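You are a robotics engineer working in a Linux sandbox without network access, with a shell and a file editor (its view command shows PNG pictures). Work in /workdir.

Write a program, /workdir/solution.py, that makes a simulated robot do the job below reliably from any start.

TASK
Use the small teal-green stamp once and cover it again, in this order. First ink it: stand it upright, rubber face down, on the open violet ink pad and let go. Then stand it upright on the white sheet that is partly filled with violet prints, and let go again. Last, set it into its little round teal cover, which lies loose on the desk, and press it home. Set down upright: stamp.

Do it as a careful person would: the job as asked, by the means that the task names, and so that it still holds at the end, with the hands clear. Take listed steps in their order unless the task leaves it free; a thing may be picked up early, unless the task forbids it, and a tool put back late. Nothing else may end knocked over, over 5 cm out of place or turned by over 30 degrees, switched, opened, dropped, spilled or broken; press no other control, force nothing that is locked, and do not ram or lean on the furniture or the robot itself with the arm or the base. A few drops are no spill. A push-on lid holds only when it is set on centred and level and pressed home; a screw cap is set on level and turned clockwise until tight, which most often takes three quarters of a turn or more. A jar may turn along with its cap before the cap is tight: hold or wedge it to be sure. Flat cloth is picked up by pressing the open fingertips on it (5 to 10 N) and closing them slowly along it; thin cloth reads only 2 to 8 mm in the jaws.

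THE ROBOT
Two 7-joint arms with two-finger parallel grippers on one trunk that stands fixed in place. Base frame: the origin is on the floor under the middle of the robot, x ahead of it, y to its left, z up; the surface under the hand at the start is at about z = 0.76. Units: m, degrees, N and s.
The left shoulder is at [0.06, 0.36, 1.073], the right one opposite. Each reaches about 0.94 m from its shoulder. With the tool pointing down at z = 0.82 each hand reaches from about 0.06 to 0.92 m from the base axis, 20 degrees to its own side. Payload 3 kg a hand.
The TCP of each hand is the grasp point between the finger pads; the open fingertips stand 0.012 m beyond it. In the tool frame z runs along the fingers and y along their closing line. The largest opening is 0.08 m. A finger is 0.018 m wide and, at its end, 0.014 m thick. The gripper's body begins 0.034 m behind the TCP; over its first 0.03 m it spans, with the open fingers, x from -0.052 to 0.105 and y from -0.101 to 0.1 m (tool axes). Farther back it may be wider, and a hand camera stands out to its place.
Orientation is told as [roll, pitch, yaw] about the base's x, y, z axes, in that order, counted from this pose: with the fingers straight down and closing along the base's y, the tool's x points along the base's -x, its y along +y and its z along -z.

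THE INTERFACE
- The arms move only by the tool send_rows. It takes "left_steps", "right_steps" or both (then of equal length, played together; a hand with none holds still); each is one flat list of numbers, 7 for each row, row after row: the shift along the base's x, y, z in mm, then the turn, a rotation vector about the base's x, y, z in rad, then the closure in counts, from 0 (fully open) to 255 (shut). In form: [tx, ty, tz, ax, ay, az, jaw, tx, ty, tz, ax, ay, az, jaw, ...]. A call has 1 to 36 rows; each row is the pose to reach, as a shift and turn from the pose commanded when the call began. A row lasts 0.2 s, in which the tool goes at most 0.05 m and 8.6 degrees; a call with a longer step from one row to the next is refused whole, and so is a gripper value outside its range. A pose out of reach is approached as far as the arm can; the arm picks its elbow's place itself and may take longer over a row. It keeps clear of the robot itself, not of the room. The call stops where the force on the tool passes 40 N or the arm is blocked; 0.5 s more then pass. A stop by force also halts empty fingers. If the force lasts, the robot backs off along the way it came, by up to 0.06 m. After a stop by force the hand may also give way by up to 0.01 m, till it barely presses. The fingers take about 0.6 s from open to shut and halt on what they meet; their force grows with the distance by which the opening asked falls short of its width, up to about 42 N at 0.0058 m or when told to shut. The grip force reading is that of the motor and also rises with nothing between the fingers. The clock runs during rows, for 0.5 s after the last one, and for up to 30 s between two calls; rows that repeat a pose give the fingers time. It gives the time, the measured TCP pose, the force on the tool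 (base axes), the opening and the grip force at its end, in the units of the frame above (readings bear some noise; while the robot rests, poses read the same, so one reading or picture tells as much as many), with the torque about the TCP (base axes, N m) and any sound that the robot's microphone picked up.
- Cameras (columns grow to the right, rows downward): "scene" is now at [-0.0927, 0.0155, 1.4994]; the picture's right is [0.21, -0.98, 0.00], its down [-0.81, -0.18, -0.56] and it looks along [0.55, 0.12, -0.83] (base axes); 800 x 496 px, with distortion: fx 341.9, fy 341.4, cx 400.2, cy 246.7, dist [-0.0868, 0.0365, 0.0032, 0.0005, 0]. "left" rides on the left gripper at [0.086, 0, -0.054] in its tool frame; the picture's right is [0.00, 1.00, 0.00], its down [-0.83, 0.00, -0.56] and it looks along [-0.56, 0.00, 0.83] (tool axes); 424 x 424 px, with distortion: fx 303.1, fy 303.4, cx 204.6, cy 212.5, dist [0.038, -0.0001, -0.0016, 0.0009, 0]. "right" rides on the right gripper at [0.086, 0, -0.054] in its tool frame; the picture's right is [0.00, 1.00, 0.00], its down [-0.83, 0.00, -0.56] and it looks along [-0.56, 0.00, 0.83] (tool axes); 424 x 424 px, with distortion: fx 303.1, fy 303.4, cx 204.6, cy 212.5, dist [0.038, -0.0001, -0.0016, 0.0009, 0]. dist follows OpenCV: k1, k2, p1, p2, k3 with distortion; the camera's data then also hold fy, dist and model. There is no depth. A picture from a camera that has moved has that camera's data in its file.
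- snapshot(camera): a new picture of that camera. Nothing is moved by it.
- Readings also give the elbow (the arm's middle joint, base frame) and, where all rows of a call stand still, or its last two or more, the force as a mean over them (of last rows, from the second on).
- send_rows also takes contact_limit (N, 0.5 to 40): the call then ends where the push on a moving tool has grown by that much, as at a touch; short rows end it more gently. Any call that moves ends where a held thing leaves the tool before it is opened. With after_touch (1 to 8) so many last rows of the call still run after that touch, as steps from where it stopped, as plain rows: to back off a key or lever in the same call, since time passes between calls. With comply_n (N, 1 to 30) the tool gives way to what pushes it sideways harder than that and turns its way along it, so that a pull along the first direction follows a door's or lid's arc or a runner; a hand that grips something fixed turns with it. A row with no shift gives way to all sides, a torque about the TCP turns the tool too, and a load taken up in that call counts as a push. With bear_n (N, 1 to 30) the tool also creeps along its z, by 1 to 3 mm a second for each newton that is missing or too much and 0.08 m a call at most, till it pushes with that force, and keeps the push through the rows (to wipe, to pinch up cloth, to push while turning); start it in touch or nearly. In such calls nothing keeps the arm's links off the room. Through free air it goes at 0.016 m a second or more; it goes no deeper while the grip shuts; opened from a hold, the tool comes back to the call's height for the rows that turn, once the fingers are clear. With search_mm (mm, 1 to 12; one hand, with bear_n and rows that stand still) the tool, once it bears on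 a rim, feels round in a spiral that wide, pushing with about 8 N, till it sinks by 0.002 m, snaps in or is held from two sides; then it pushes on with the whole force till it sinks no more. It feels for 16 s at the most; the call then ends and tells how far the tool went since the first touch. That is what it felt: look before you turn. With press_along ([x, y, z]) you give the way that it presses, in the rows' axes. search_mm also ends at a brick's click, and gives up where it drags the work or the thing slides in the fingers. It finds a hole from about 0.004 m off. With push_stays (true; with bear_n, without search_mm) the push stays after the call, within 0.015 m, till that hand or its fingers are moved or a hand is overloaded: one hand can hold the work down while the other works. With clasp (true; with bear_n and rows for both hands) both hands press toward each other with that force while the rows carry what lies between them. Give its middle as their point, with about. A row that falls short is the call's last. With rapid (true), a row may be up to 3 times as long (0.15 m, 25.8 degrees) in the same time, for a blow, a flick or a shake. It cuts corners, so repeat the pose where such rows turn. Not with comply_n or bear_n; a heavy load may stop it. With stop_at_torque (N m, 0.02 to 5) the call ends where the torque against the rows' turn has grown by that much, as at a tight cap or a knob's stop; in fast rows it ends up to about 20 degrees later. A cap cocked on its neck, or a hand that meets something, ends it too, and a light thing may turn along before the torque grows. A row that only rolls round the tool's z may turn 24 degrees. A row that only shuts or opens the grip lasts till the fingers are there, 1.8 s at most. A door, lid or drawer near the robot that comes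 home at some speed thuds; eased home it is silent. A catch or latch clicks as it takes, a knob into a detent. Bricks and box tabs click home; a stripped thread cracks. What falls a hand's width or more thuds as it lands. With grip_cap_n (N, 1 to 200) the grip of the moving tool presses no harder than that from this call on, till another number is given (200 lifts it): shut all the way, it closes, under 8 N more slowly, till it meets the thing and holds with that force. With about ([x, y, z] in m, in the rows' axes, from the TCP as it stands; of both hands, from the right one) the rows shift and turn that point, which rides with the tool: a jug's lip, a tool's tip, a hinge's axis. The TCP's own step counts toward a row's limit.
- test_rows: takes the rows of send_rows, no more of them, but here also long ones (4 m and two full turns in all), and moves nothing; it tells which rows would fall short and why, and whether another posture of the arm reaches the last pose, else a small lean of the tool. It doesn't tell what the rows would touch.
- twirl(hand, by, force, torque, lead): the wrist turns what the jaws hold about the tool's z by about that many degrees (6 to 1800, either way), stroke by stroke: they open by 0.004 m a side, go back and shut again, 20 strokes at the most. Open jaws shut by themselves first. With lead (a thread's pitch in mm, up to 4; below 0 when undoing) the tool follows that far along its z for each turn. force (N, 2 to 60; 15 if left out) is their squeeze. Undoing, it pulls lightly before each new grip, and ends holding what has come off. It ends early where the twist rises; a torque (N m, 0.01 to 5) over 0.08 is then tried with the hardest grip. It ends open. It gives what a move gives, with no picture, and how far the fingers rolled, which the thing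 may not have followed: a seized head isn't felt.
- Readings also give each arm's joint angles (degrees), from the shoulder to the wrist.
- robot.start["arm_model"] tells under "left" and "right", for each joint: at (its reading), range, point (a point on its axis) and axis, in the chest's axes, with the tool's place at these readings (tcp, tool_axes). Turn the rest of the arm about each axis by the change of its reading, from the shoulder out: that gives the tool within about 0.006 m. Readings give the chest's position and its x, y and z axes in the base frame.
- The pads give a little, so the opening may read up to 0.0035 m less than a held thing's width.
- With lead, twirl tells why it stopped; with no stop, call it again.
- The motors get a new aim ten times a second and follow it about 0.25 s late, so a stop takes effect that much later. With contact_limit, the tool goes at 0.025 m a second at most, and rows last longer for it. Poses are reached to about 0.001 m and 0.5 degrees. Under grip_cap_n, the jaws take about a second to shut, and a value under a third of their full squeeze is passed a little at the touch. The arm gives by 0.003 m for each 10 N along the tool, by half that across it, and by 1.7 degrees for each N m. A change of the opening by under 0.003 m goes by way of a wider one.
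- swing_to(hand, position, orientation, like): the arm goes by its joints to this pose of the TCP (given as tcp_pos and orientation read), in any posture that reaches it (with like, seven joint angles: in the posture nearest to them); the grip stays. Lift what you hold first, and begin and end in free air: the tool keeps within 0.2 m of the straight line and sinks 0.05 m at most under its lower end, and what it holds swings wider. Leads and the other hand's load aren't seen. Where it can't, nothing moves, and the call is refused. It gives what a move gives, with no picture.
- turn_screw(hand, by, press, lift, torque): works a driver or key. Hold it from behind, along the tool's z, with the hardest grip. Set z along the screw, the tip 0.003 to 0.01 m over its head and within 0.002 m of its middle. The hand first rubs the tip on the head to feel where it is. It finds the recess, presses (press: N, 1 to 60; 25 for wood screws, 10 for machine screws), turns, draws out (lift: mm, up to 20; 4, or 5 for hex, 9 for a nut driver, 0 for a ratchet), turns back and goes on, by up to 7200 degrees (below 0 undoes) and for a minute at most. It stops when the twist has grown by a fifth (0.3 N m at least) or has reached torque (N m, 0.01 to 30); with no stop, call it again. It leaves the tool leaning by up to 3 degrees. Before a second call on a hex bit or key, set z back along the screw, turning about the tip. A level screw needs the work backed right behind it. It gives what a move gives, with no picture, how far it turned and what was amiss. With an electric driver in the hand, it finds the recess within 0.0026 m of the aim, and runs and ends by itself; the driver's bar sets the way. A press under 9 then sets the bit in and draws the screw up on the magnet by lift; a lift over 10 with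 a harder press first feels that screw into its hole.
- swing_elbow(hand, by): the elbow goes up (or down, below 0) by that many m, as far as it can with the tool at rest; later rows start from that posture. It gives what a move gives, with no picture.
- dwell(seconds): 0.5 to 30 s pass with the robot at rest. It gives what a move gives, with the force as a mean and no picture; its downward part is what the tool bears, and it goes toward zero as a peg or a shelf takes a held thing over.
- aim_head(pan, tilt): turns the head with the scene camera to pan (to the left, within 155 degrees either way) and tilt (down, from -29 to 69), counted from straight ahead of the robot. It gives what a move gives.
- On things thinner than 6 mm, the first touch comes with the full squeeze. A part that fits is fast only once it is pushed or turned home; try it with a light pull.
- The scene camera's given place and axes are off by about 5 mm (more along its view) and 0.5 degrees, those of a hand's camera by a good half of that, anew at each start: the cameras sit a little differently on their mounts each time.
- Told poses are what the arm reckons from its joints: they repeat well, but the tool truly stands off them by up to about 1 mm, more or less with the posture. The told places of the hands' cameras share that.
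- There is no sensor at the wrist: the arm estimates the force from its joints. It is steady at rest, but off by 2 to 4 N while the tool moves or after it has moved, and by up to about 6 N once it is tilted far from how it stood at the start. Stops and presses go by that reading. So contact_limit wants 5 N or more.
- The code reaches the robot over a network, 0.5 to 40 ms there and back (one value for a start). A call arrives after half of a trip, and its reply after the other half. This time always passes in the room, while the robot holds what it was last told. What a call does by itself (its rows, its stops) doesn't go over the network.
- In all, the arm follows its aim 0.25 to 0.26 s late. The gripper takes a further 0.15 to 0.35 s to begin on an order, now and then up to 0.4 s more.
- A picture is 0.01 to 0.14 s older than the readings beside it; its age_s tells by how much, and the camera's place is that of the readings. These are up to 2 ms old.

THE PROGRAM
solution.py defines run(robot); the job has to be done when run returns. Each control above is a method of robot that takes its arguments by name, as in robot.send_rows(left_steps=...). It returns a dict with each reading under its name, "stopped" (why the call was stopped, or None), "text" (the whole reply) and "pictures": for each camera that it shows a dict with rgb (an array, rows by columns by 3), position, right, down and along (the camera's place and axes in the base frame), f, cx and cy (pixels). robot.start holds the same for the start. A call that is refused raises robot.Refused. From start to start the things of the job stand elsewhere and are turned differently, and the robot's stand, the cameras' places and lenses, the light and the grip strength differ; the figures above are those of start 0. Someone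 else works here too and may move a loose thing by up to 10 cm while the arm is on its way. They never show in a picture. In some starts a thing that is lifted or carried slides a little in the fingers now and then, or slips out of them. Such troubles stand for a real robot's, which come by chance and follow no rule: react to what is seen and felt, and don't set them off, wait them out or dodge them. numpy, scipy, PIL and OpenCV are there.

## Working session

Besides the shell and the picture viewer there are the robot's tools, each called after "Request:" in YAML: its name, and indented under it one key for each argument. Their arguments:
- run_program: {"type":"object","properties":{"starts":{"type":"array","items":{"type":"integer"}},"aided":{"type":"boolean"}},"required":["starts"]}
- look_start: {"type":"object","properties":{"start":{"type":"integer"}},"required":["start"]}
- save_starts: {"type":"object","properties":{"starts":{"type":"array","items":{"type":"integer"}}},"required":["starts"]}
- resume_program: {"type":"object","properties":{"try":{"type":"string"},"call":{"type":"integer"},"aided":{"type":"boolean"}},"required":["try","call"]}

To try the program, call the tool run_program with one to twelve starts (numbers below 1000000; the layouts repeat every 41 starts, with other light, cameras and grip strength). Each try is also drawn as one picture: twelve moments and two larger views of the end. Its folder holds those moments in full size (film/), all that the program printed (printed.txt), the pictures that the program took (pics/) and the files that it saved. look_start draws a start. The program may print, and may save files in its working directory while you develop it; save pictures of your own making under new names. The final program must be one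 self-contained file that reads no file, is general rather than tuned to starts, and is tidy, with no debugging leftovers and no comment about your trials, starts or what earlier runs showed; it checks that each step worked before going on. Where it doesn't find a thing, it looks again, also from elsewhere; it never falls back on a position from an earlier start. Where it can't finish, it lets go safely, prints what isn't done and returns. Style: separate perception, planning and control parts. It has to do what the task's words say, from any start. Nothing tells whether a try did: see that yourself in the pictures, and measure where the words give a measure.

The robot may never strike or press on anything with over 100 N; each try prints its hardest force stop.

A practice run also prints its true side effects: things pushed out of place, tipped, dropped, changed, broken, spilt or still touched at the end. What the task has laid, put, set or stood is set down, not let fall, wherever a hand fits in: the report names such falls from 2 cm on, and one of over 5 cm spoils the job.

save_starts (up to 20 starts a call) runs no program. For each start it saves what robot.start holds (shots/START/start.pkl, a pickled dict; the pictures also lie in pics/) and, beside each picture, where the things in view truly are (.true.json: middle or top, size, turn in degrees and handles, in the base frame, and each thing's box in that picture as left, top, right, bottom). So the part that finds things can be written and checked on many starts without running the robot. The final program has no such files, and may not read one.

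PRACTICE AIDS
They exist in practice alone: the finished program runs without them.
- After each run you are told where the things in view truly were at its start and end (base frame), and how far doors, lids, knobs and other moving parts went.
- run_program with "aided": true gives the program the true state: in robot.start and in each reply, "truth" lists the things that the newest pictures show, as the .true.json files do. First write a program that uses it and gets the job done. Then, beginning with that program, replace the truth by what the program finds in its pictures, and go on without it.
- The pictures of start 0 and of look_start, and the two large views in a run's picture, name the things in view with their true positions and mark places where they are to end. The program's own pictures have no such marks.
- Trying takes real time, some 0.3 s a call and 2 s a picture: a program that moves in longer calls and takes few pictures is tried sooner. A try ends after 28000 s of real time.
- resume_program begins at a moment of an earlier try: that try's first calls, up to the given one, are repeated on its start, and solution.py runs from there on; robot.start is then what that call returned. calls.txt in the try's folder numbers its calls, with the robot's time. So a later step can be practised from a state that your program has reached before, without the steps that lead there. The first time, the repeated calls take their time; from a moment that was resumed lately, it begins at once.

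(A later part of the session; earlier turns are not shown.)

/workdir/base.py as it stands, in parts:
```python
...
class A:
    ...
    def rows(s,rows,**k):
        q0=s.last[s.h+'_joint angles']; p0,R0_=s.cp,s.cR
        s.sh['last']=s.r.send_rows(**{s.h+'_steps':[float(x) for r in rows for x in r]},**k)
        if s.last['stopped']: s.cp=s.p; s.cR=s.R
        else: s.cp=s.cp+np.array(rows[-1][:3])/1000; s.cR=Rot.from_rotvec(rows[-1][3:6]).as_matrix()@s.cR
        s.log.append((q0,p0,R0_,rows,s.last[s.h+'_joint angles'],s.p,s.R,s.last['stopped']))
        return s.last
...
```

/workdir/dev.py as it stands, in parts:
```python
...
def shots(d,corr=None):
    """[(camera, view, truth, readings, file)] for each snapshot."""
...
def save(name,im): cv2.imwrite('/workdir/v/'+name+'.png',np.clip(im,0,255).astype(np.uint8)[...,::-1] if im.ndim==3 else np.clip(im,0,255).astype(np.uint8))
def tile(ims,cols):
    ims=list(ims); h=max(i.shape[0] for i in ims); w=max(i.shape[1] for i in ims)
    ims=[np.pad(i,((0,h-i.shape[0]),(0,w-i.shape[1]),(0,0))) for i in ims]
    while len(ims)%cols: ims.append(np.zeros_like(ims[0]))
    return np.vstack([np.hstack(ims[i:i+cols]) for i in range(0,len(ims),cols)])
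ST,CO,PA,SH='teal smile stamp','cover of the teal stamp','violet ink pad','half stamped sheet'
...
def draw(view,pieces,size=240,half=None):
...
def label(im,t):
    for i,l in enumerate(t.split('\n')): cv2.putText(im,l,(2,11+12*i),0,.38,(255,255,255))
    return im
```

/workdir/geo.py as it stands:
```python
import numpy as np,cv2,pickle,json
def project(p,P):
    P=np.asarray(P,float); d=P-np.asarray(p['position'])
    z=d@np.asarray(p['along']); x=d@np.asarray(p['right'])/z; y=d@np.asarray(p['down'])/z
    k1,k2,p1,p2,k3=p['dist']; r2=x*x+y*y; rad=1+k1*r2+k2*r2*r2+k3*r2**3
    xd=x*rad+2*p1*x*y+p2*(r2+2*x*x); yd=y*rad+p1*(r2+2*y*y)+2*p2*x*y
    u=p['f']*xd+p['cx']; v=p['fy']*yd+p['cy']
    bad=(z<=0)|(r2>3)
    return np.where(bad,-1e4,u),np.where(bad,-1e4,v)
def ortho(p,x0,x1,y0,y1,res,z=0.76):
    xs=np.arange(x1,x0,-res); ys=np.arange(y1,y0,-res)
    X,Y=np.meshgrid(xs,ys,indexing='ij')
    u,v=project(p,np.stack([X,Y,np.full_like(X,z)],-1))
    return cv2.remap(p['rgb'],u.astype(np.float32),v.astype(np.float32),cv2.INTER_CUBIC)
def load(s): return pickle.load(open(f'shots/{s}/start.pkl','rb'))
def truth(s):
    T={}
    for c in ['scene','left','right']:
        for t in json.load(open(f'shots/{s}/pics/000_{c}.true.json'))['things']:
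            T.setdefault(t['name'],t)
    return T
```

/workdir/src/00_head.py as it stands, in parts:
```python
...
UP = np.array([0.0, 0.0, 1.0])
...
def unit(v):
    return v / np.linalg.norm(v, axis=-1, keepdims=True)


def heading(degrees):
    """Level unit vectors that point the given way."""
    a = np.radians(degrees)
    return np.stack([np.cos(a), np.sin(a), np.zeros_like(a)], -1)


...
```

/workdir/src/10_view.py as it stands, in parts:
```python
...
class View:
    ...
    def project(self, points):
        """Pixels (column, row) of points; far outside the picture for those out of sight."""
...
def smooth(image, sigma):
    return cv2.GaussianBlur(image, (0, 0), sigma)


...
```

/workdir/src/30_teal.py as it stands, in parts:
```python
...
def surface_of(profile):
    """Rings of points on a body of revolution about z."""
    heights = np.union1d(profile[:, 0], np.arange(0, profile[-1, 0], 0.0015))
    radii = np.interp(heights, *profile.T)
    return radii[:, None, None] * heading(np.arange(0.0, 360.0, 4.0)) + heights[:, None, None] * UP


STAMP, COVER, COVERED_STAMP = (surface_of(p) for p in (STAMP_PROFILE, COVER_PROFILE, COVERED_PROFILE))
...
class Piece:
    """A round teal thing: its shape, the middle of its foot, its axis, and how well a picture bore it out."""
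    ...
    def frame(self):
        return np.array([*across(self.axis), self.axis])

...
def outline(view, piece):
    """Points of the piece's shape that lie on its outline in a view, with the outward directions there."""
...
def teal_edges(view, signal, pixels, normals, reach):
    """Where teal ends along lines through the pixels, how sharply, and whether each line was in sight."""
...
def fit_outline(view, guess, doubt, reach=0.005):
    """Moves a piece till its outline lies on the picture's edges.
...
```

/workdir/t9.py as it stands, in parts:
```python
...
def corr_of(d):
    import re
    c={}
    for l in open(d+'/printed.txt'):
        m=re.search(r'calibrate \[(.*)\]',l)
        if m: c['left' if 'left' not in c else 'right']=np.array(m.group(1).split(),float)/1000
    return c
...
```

Request:
run_program:
  starts: [22,31,24]
  aided: true

```text
start 22: the program ran to its end; ended at 100 s after 58 calls; force stops 0; side effects: none; picture: runs/012_start22/film.png
truly, at the start (base frame, m): teal smile stamp middle [0.58, 0.115, 0.78], turned 78.0 degrees; violet ink pad middle [0.489, 0.245, 0.766], turned 47.0 degrees; half stamped sheet middle [0.623, -0.141, 0.76], its own corners [[0.463, -0.055, 0.76], [0.489, -0.264, 0.76], [0.784, -0.227, 0.76], [0.758, -0.019, 0.761]], 100% lying open; cover of the teal stamp middle [0.704, 0.045, 0.763], turned 150.0 degrees; lid of the violet ink pad middle [0.7, 0.25, 0.766], turned -90.0 degrees; pink wink stamp middle [0.638, -0.015, 0.782], turned -50.0 degrees; cream heart stamp middle [0.671, -0.009, 0.782], turned -100.0 degrees; cover of the pink stamp middle [0.638, -0.015, 0.763], turned -50.0 degrees; cover of the cream stamp middle [0.671, -0.009, 0.763], turned -100.0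 degrees
truly, at the end (base frame, m): teal smile stamp middle [0.58, 0.115, 0.78], turned 78.0 degrees; violet ink pad middle [0.489, 0.245, 0.766], turned 47.0 degrees; half stamped sheet middle [0.623, -0.141, 0.76], its own corners [[0.463, -0.055, 0.76], [0.489, -0.264, 0.76], [0.784, -0.227, 0.76], [0.758, -0.019, 0.761]], 100% lying open; cover of the teal stamp middle [0.704, 0.045, 0.763], turned 150.0 degrees; cream heart stamp middle [0.671, -0.009, 0.782], turned -100.0 degrees; cover of the cream stamp middle [0.671, -0.009, 0.763], turned -100.0 degrees; pink wink stamp middle [0.638, -0.015, 0.782], turned -50.0 degrees; lid of the violet ink pad middle [0.7, 0.25, 0.766], turned -90.0 degrees; lid of the red ink pad middle [0.54, -0.68, 0.77], turned -86.0 degrees; red ink pad middle [0.54, -0.678, 0.766], turned -86.0 degrees
   13 find sheet True [ 547. -157.  760.]
   21 calibrate [-0.   2.9  3.5  2.1  1.4 -1.1]
   21 find pad True [490. 244. 772.]
   21 find cover True [705.1  43.7 762. ] sup 1.00 err [ 1.1 -1.3  0. ] true tilt 0
   21 find stamp True [581.1 115.3 760. ] tilt 0 sup 1.00 err [1.1 0.3 0. ] true tilt 0
   23 find stamp True [579.6 114.1 760. ] tilt 0 sup 0.94 err [-0.4 -0.9  0. ] true tilt 0
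   25 find cover True [704.8  43.8 762. ] sup 0.74 err [ 0.8 -1.2  0. ] true tilt 0
calls 59 pictures 27 cpu 14.5

start 31: the program ran to its end; ended at 95 s after 58 calls; force stops 0; side effects: none; picture: runs/012_start31/film.png
truly, at the start (base frame, m): teal smile stamp middle [0.667, 0.111, 0.78], turned -96.0 degrees; violet ink pad middle [0.546, 0.044, 0.766], turned 132.0 degrees; half stamped sheet middle [0.673, -0.191, 0.76], its own corners [[0.513, -0.105, 0.76], [0.539, -0.314, 0.76], [0.834, -0.277, 0.76], [0.808, -0.069, 0.761]], 100% lying open; cover of the teal stamp middle [0.858, 0.091, 0.763], turned -172.0 degrees; pink wink stamp middle [0.688, -0.065, 0.782], turned -50.0 degrees; cover of the pink stamp middle [0.688, -0.065, 0.763], turned -50.0 degrees; cream heart stamp middle [0.721, -0.059, 0.782], turned -100.0 degrees; cover of the cream stamp middle [0.721, -0.059, 0.763], turned -100.0 degrees; lid of the violet ink pad middle [0.75, 0.2, 0.766], turned -90.0 degrees
truly, at the end (base frame, m): teal smile stamp middle [0.667, 0.111, 0.78], turned -96.0 degrees; violet ink pad middle [0.546, 0.044, 0.766], turned 132.0 degrees; half stamped sheet middle [0.673, -0.191, 0.76], its own corners [[0.513, -0.105, 0.76], [0.539, -0.314, 0.76], [0.834, -0.277, 0.76], [0.808, -0.069, 0.761]], 100% lying open; cover of the teal stamp middle [0.858, 0.091, 0.763], turned -172.0 degrees; lid of the violet ink pad middle [0.75, 0.2, 0.766], turned -90.0 degrees; cream heart stamp middle [0.721, -0.059, 0.782], turned -100.0 degrees; pink wink stamp middle [0.688, -0.065, 0.782], turned -50.0 degrees; lid of the red ink pad middle [0.59, -0.73, 0.77], turned -86.0 degrees; red ink pad middle [0.59, -0.728, 0.766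], turned -86.0 degrees
   13 find sheet True [ 677. -189.  760.]
   21 calibrate [-1.7 -0.8  2.8 -1.1 -3.5 -2.3]
   21 find pad True [546.  44. 772.]
   21 find cover True [858.5  91.1 762. ] sup 0.75 err [0.5 0.1 0. ] true tilt 0
   21 find stamp True [666.7 110.2 760. ] tilt 0 sup 0.99 err [-0.3 -0.8  0. ] true tilt 0
   23 find stamp True [666.1 111.3 760. ] tilt 0 sup 1.00 err [-0.9  0.3  0. ] true tilt 0
   25 find cover True [858.7  90.3 762. ] sup 0.50 err [ 0.7 -0.7  0. ] true tilt 0
calls 59 pictures 27 cpu 14.0

start 24: the program ran to its end; ended at 99 s after 58 calls; force stops 0; side effects: none; picture: runs/012_start24/film.png
truly, at the start (base frame, m): teal smile stamp middle [0.752, 0.138, 0.78], turned -133.0 degrees; violet ink pad middle [0.577, 0.149, 0.766], turned -32.0 degrees; half stamped sheet middle [0.673, -0.191, 0.76], its own corners [[0.513, -0.105, 0.76], [0.539, -0.314, 0.76], [0.834, -0.277, 0.76], [0.808, -0.069, 0.761]], 100% lying open; cover of the teal stamp middle [0.773, 0.069, 0.763], turned 170.0 degrees; pink wink stamp middle [0.688, -0.065, 0.782], turned -50.0 degrees; cream heart stamp middle [0.721, -0.059, 0.782], turned -100.0 degrees; cover of the pink stamp middle [0.688, -0.065, 0.763], turned -50.0 degrees; cover of the cream stamp middle [0.721, -0.059, 0.763], turned -100.0 degrees; lid of the violet ink pad middle [0.75, 0.2, 0.766], turned -90.0 degrees
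truly, at the end (base frame, m): teal smile stamp middle [0.752, 0.138, 0.78], turned -133.0 degrees; violet ink pad middle [0.577, 0.149, 0.766], turned -32.0 degrees; half stamped sheet middle [0.673, -0.191, 0.76], its own corners [[0.513, -0.105, 0.76], [0.539, -0.314, 0.76], [0.834, -0.277, 0.76], [0.808, -0.069, 0.761]], 100% lying open; cover of the teal stamp middle [0.773, 0.069, 0.763], turned 170.0 degrees; lid of the violet ink pad middle [0.75, 0.2, 0.766], turned -90.0 degrees; cream heart stamp middle [0.721, -0.059, 0.782], turned -100.0 degrees; pink wink stamp middle [0.688, -0.065, 0.782], turned -50.0 degrees; cover of the pink stamp middle [0.688, -0.065, 0.763], turned -50.0 degrees; lid of the red ink pad middle [0.59, -0.73, 0.77], turned -86.0 degrees; red ink pad middle [0.59, -0.728, 0.766], turned -86.0 degrees
   13 find sheet True [ 601. -210.  760.]
   21 calibrate [-2.6 -1.7  1.1 -1.1  2.6 -5.8]
   21 find pad True [576. 148. 772.]
   21 find cover True [772.7  69.2 762. ] sup 0.83 err [-0.3  0.2  0. ] true tilt 0
   21 find stamp True [750.8 137.8 760. ] tilt 0 sup 1.00 err [-1.2 -0.2  0. ] true tilt 0
   23 find stamp True [751.2 137.9 760. ] tilt 0 sup 0.97 err [-0.8 -0.1  0. ] true tilt 0
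   25 find cover True [773.   68.5 762. ] sup 0.77 err [-0.  -0.5  0. ] true tilt 0
calls 59 pictures 27 cpu 14.4
```

```bash
cd /workdir && cat > t10.py <<'EOF'
from t9 import *
ims=[]
for d in sorted(glob.glob('runs/012_*')):
    S=shots(d,corr_of(d))
    for s in S[-16:]:
        pass
    for i,s in enumerate(S[-16:]):
        n,shape,h=(ST,STAMP,.02) if i<8 else (CO,COVER,.003)
        p=Piece(shape,np.array([*s[2][n]['centre'][:2],.76]),UP); p=fit_outline(s[1],p,(0.002,0.002,0,0,0))
        ims.append(label(draw(s[1],[p],230,half=int((0.027 if i<8 else 0.019)*303/np.linalg.norm(p.middle-s[1].position))),'%.2f'%p.support))
save('a',tile(ims,8))
EOF
python3 t10.py
```

```text
(no output)
```

View /workdir/v/a.png

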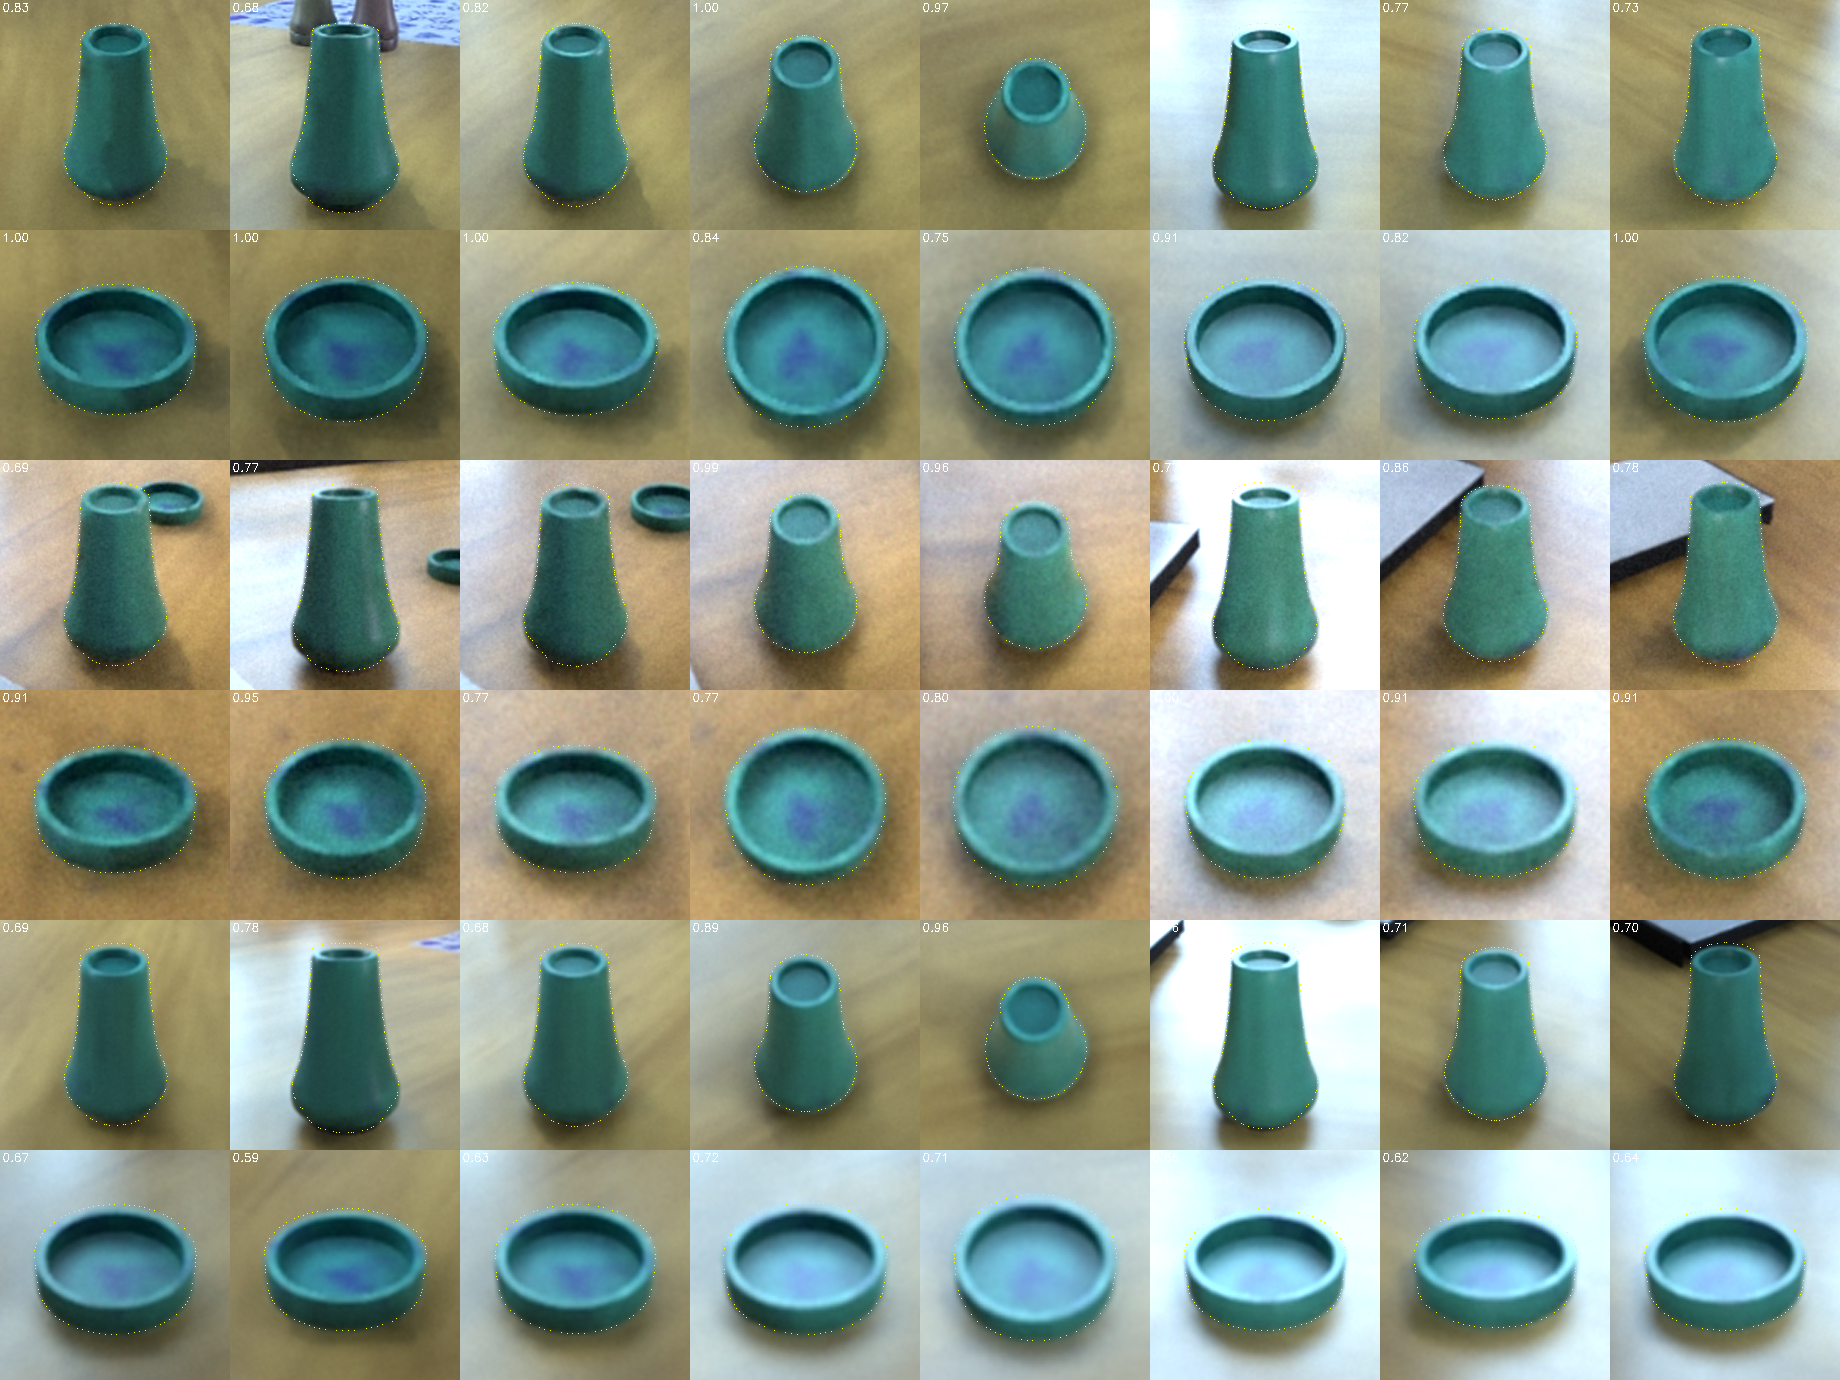

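```bash
cd /workdir && cat > t11.py <<'EOF'
from t9 import *
import dev
K=float(sys.argv[1]) if len(sys.argv)>1 else 1.6
data={'s':[],'c':[]}
for r,d in enumerate(sorted(glob.glob('runs/012_*'))):
    S=shots(d,corr_of(d))
    for i,s in enumerate(S[-16:]):
        n=ST if i<8 else CO
        data['s' if i<8 else 'c'].append((r,s[1],np.array([*s[2][n]['centre'][:2],.76])))
def measure(view,pts,n,foot,frame,reach=3):
    sig=smooth(view.rgb[...,1]-K*view.rgb[...,0],0.8)
    px=view.project(foot+pts@frame); e,s,seen=teal_edges(view,sig,px,n,reach)
    return ((e-px)*n).sum(1),seen&(s>max(2,0.15*np.percentile(s,75))),s
def jac(view,pts,n,foot,frame,dv):
    return ((view.project(foot+pts@frame+1e-4*dv)-view.project(foot+pts@frame))*n).sum(1)*10   # px per mm
def rim(view,piece,H,ro,ri):
    around=heading(np.arange(0,360,10.0)); toward=unit(((view.position-piece.foot)@piece.frame.T)*[1,1,0]); near=around@toward
    keep=np.abs(near)>0.3; around,near=around[keep],near[keep]
    pts=np.where(near[:,None]>0,ro,ri)*around+H*UP
    P=lambda q:view.project(piece.foot+q@piece.frame)
    t=unit(P(pts+1e-4*np.cross(UP,around))-P(pts)); n=t[:,::-1]*[-1,1]
    n*=np.sign(((P(pts+1e-4*around)-P(pts))*n).sum(1,keepdims=True))*-np.sign(near)[:,None]
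    return pts,n,near
def fitall(D,prof,isstamp):
    feet=[f.copy() for _,_,f in D]; H,ro,ri=39.4,6.7,5.2
    for it in range(7):
        shape=surface_of(prof/1000); rows=[];rhs=[]; m=len(prof); NV=len(D); tags=[]
        for k,(r,view,_) in enumerate(D):
            p=Piece(shape,feet[k],UP); F=p.frame; pts,n=outline(view,p)
            kind=np.zeros(len(pts))
            if isstamp:
                keep=pts[:,2]<prof[-1,0]/1000-0.0012; pts,n,kind=pts[keep],n[keep],kind[keep]
                a,b,near=rim(view,p,H/1000,ro/1000,ri/1000); pts=np.vstack([pts,a]); n=np.vstack([n,b]); kind=np.append(kind,np.where(near>0,1,2))
            res,good,s=measure(view,pts,n,feet[k],F,3 if it<3 else 2)
            J=lambda dv:jac(view,pts,n,feet[k],F,dv); rad=unit(pts*[1,1,0])@F
            A=np.zeros((len(pts),m+4+2*NV+3)); jr,jz=J(rad),J(UP)
            for j in range(m): A[:,j]=(kind==0)*jr*np.interp(pts[:,2]*1000,prof[:,0],np.eye(m)[j])
            if isstamp: A[:,m]=(kind>0)*jz; A[:,m+1]=(kind==1)*jr; A[:,m+2]=(kind==2)*jr
            else: A[:,m]=jz*pts[:,2]/(prof[-1,0]/1000)
            A[:,m+4+2*k]=J(np.array([1.,0,0])); A[:,m+5+2*k]=J(np.array([0,1.,0])); A[:,m+4+2*NV+r]=jz
            w=good/np.sqrt(1+(res/0.7)**2)/0.5; rows.append(A*w[:,None]); rhs.append(res*w); tags+= [(kk,rr,ss,pz) for kk,rr,ss,pz,g in zip(kind,res,s,pts[:,2],good) if g]
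        N=rows[0].shape[1]; R=np.eye(N)*0.5; b=np.zeros(N)
        for k,(r,_,f) in enumerate(D):
            for a in (0,1): R[m+4+2*k+a,m+4+2*k+a]=1/0.3; b[m+4+2*k+a]=(f[a]-feet[k][a])*1000/0.3
            R[m+4+2*NV+r,m+4+2*NV+r]=1/0.05; b[m+4+2*NV+r]=(.76-feet[k][2])*1000/0.05
        x=np.linalg.lstsq(np.vstack(rows+[R]),np.concatenate(rhs+[b]),rcond=None)[0]
        prof=prof.copy(); prof[:,1]+=x[:m]
        if isstamp: H+=x[m]; ro+=x[m+1]; ri+=x[m+2]; prof[-1,0]=H
        else: prof[:,0]*=1+x[m]/prof[-1,0]
        for k,(r,_,f) in enumerate(D): feet[k]=feet[k]+np.array([x[m+4+2*k],x[m+5+2*k],x[m+4+2*NV+r]])/1000
    t=np.array(tags)
    print(prof.T.round(2),H,ro,ri); print([(int(k),(t[:,0]==k).sum(),t[t[:,0]==k,1].std().round(2),np.median(t[t[:,0]==k,2]).round(1)) for k in np.unique(t[:,0])])
    print(np.array([(f-d[2])*1000 for f,d in zip(feet,D)]).T.round(1))
fitall(data['s'],np.array([(0.0,9.3),(2.0,9.9),(4.0,11.6),(6.0,12.6),(8.0,12.7),(10.0,12.2),(13.0,11.0),(16.0,10.0),(20.0,9.2),(26.0,8.4),(33.0,7.7),(39.4,7.1)]),True)
fitall(data['c'],np.array([(0,12.4),(3,12.7),(6,12.6)]),False)
EOF
python3 t11.py 1.6; python3 t11.py 1.15
```

```text
[[ 0.    2.    4.    6.    8.   10.   13.   16.   20.   26.   33.   39.28]
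 [ 8.59  9.9  12.13 12.72 12.77 12.09 11.   10.19  9.33  8.37  7.49  6.99]] 39.282729914871005 6.49786852815104 6.639514847256865
[(0, np.int64(1956), np.float64(0.27), np.float64(19.4)), (1, np.int64(181), np.float64(0.67), np.float64(7.0)), (2, np.int64(346), np.float64(0.53), np.float64(24.5))]
[[ 0.2  0.7  0.2  0.   0.4 -0.6 -0.   0.1  0.  -0.1 -0.2 -0.3 -0.1 -0.2 -0.5 -0.1 -0.1  0.1  0.  -0.2  0.1 -0.2 -0.1  0.1]
 [-1.1 -1.5 -1.  -1.1 -0.9 -1.2 -1.2 -1.1 -0.2 -0.  -0.1 -0.  -0.4 -0.5 -0.6 -0.5  0.3 -0.   0.1 -0.  -0.1  0.1  0.2 -0.1]
 [ 0.3  0.3  0.3  0.3  0.3  0.3  0.3  0.3  0.   0.   0.   0.   0.   0.   0.   0.  -0.2 -0.2 -0.2 -0.2 -0.2 -0.2 -0.2 -0.2]]
[[ 0.    2.52  5.05]
 [12.63 12.93 13.  ]] 39.4 6.7 5.2
[(0, np.int64(2023), np.float64(0.34), np.float64(19.9))]
[[ 0.4  0.1  0.6  0.5  0.2  0.2 -0.   0.3  0.1  0.2 -0.  -0.  -0.3 -0.  -0.   0.1  0.1  0.1  0.2  0.2 -0.2 -0.  -0.   0.2]
 [-1.3 -1.2 -1.4 -1.  -1.2 -1.  -1.1 -0.8 -0.3 -0.2 -0.1 -0.2 -0.  -0.3 -0.4 -0.8 -0.1 -0.2 -0.1 -0.   0.   0.2 -0.2 -0. ]
 [ 0.2  0.2  0.2  0.2  0.2  0.2  0.2  0.2  0.1  0.1  0.1  0.1  0.1  0.1  0.1  0.1 -0.2 -0.2 -0.2 -0.2 -0.2 -0.2 -0.2 -0.2]]
[[ 0.    2.    4.    6.    8.   10.   13.   16.   20.   26.   33.   39.27]
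 [ 8.49  9.9  12.1  12.71 12.76 12.08 10.92 10.17  9.29  8.35  7.46  6.97]] 39.272146853443815 5.057278464514051 6.898583585289909
[(0, np.int64(1946), np.float64(0.33), np.float64(11.0)), (1, np.int64(186), np.float64(1.3), np.float64(3.5)), (2, np.int64(346), np.float64(0.52), np.float64(15.2))]
[[ 0.2  0.8  0.3 -0.   0.3 -0.3  0.   0.1  0.   0.3 -0.1 -0.4 -0.2 -0.1 -0.5 -0.2 -0.1  0.4  0.1 -0.2 -0.  -0.  -0.1  0.2]
 [-1.2 -1.6 -1.1 -1.1 -0.9 -1.3 -1.2 -1.1 -0.2 -0.4 -0.2 -0.1 -0.4 -0.5 -0.6 -0.6  0.2 -0.3 -0.  -0.1 -0.1  0.   0.2 -0. ]
 [ 0.3  0.3  0.3  0.3  0.3  0.3  0.3  0.3  0.1  0.1  0.1  0.1  0.1  0.1  0.1  0.1 -0.2 -0.2 -0.2 -0.2 -0.2 -0.2 -0.2 -0.2]]
[[ 0.    2.87  5.75]
 [12.48 12.81 12.86]] 39.4 6.7 5.2
[(0, np.int64(2096), np.float64(0.24), np.float64(12.4))]
[[ 0.5  0.1  0.6  0.5  0.4  0.2 -0.   0.2  0.1  0.2 -0.1  0.  -0.1 -0.  -0.  -0.  -0.  -0.   0.1  0.3  0.1 -0.  -0.   0.2]
 [-1.2 -1.1 -1.4 -1.  -1.3 -1.  -1.1 -1.  -0.1 -0.  -0.1 -0.3 -0.2 -0.3 -0.4 -0.9  0.   0.  -0.  -0.2 -0.1  0.1 -0.3 -0.1]
 [ 0.2  0.2  0.2  0.2  0.2  0.2  0.2  0.2  0.1  0.1  0.1  0.1  0.1  0.1  0.1  0.1 -0.1 -0.1 -0.1 -0.1 -0.1 -0.1 -0.1 -0.1]]
```

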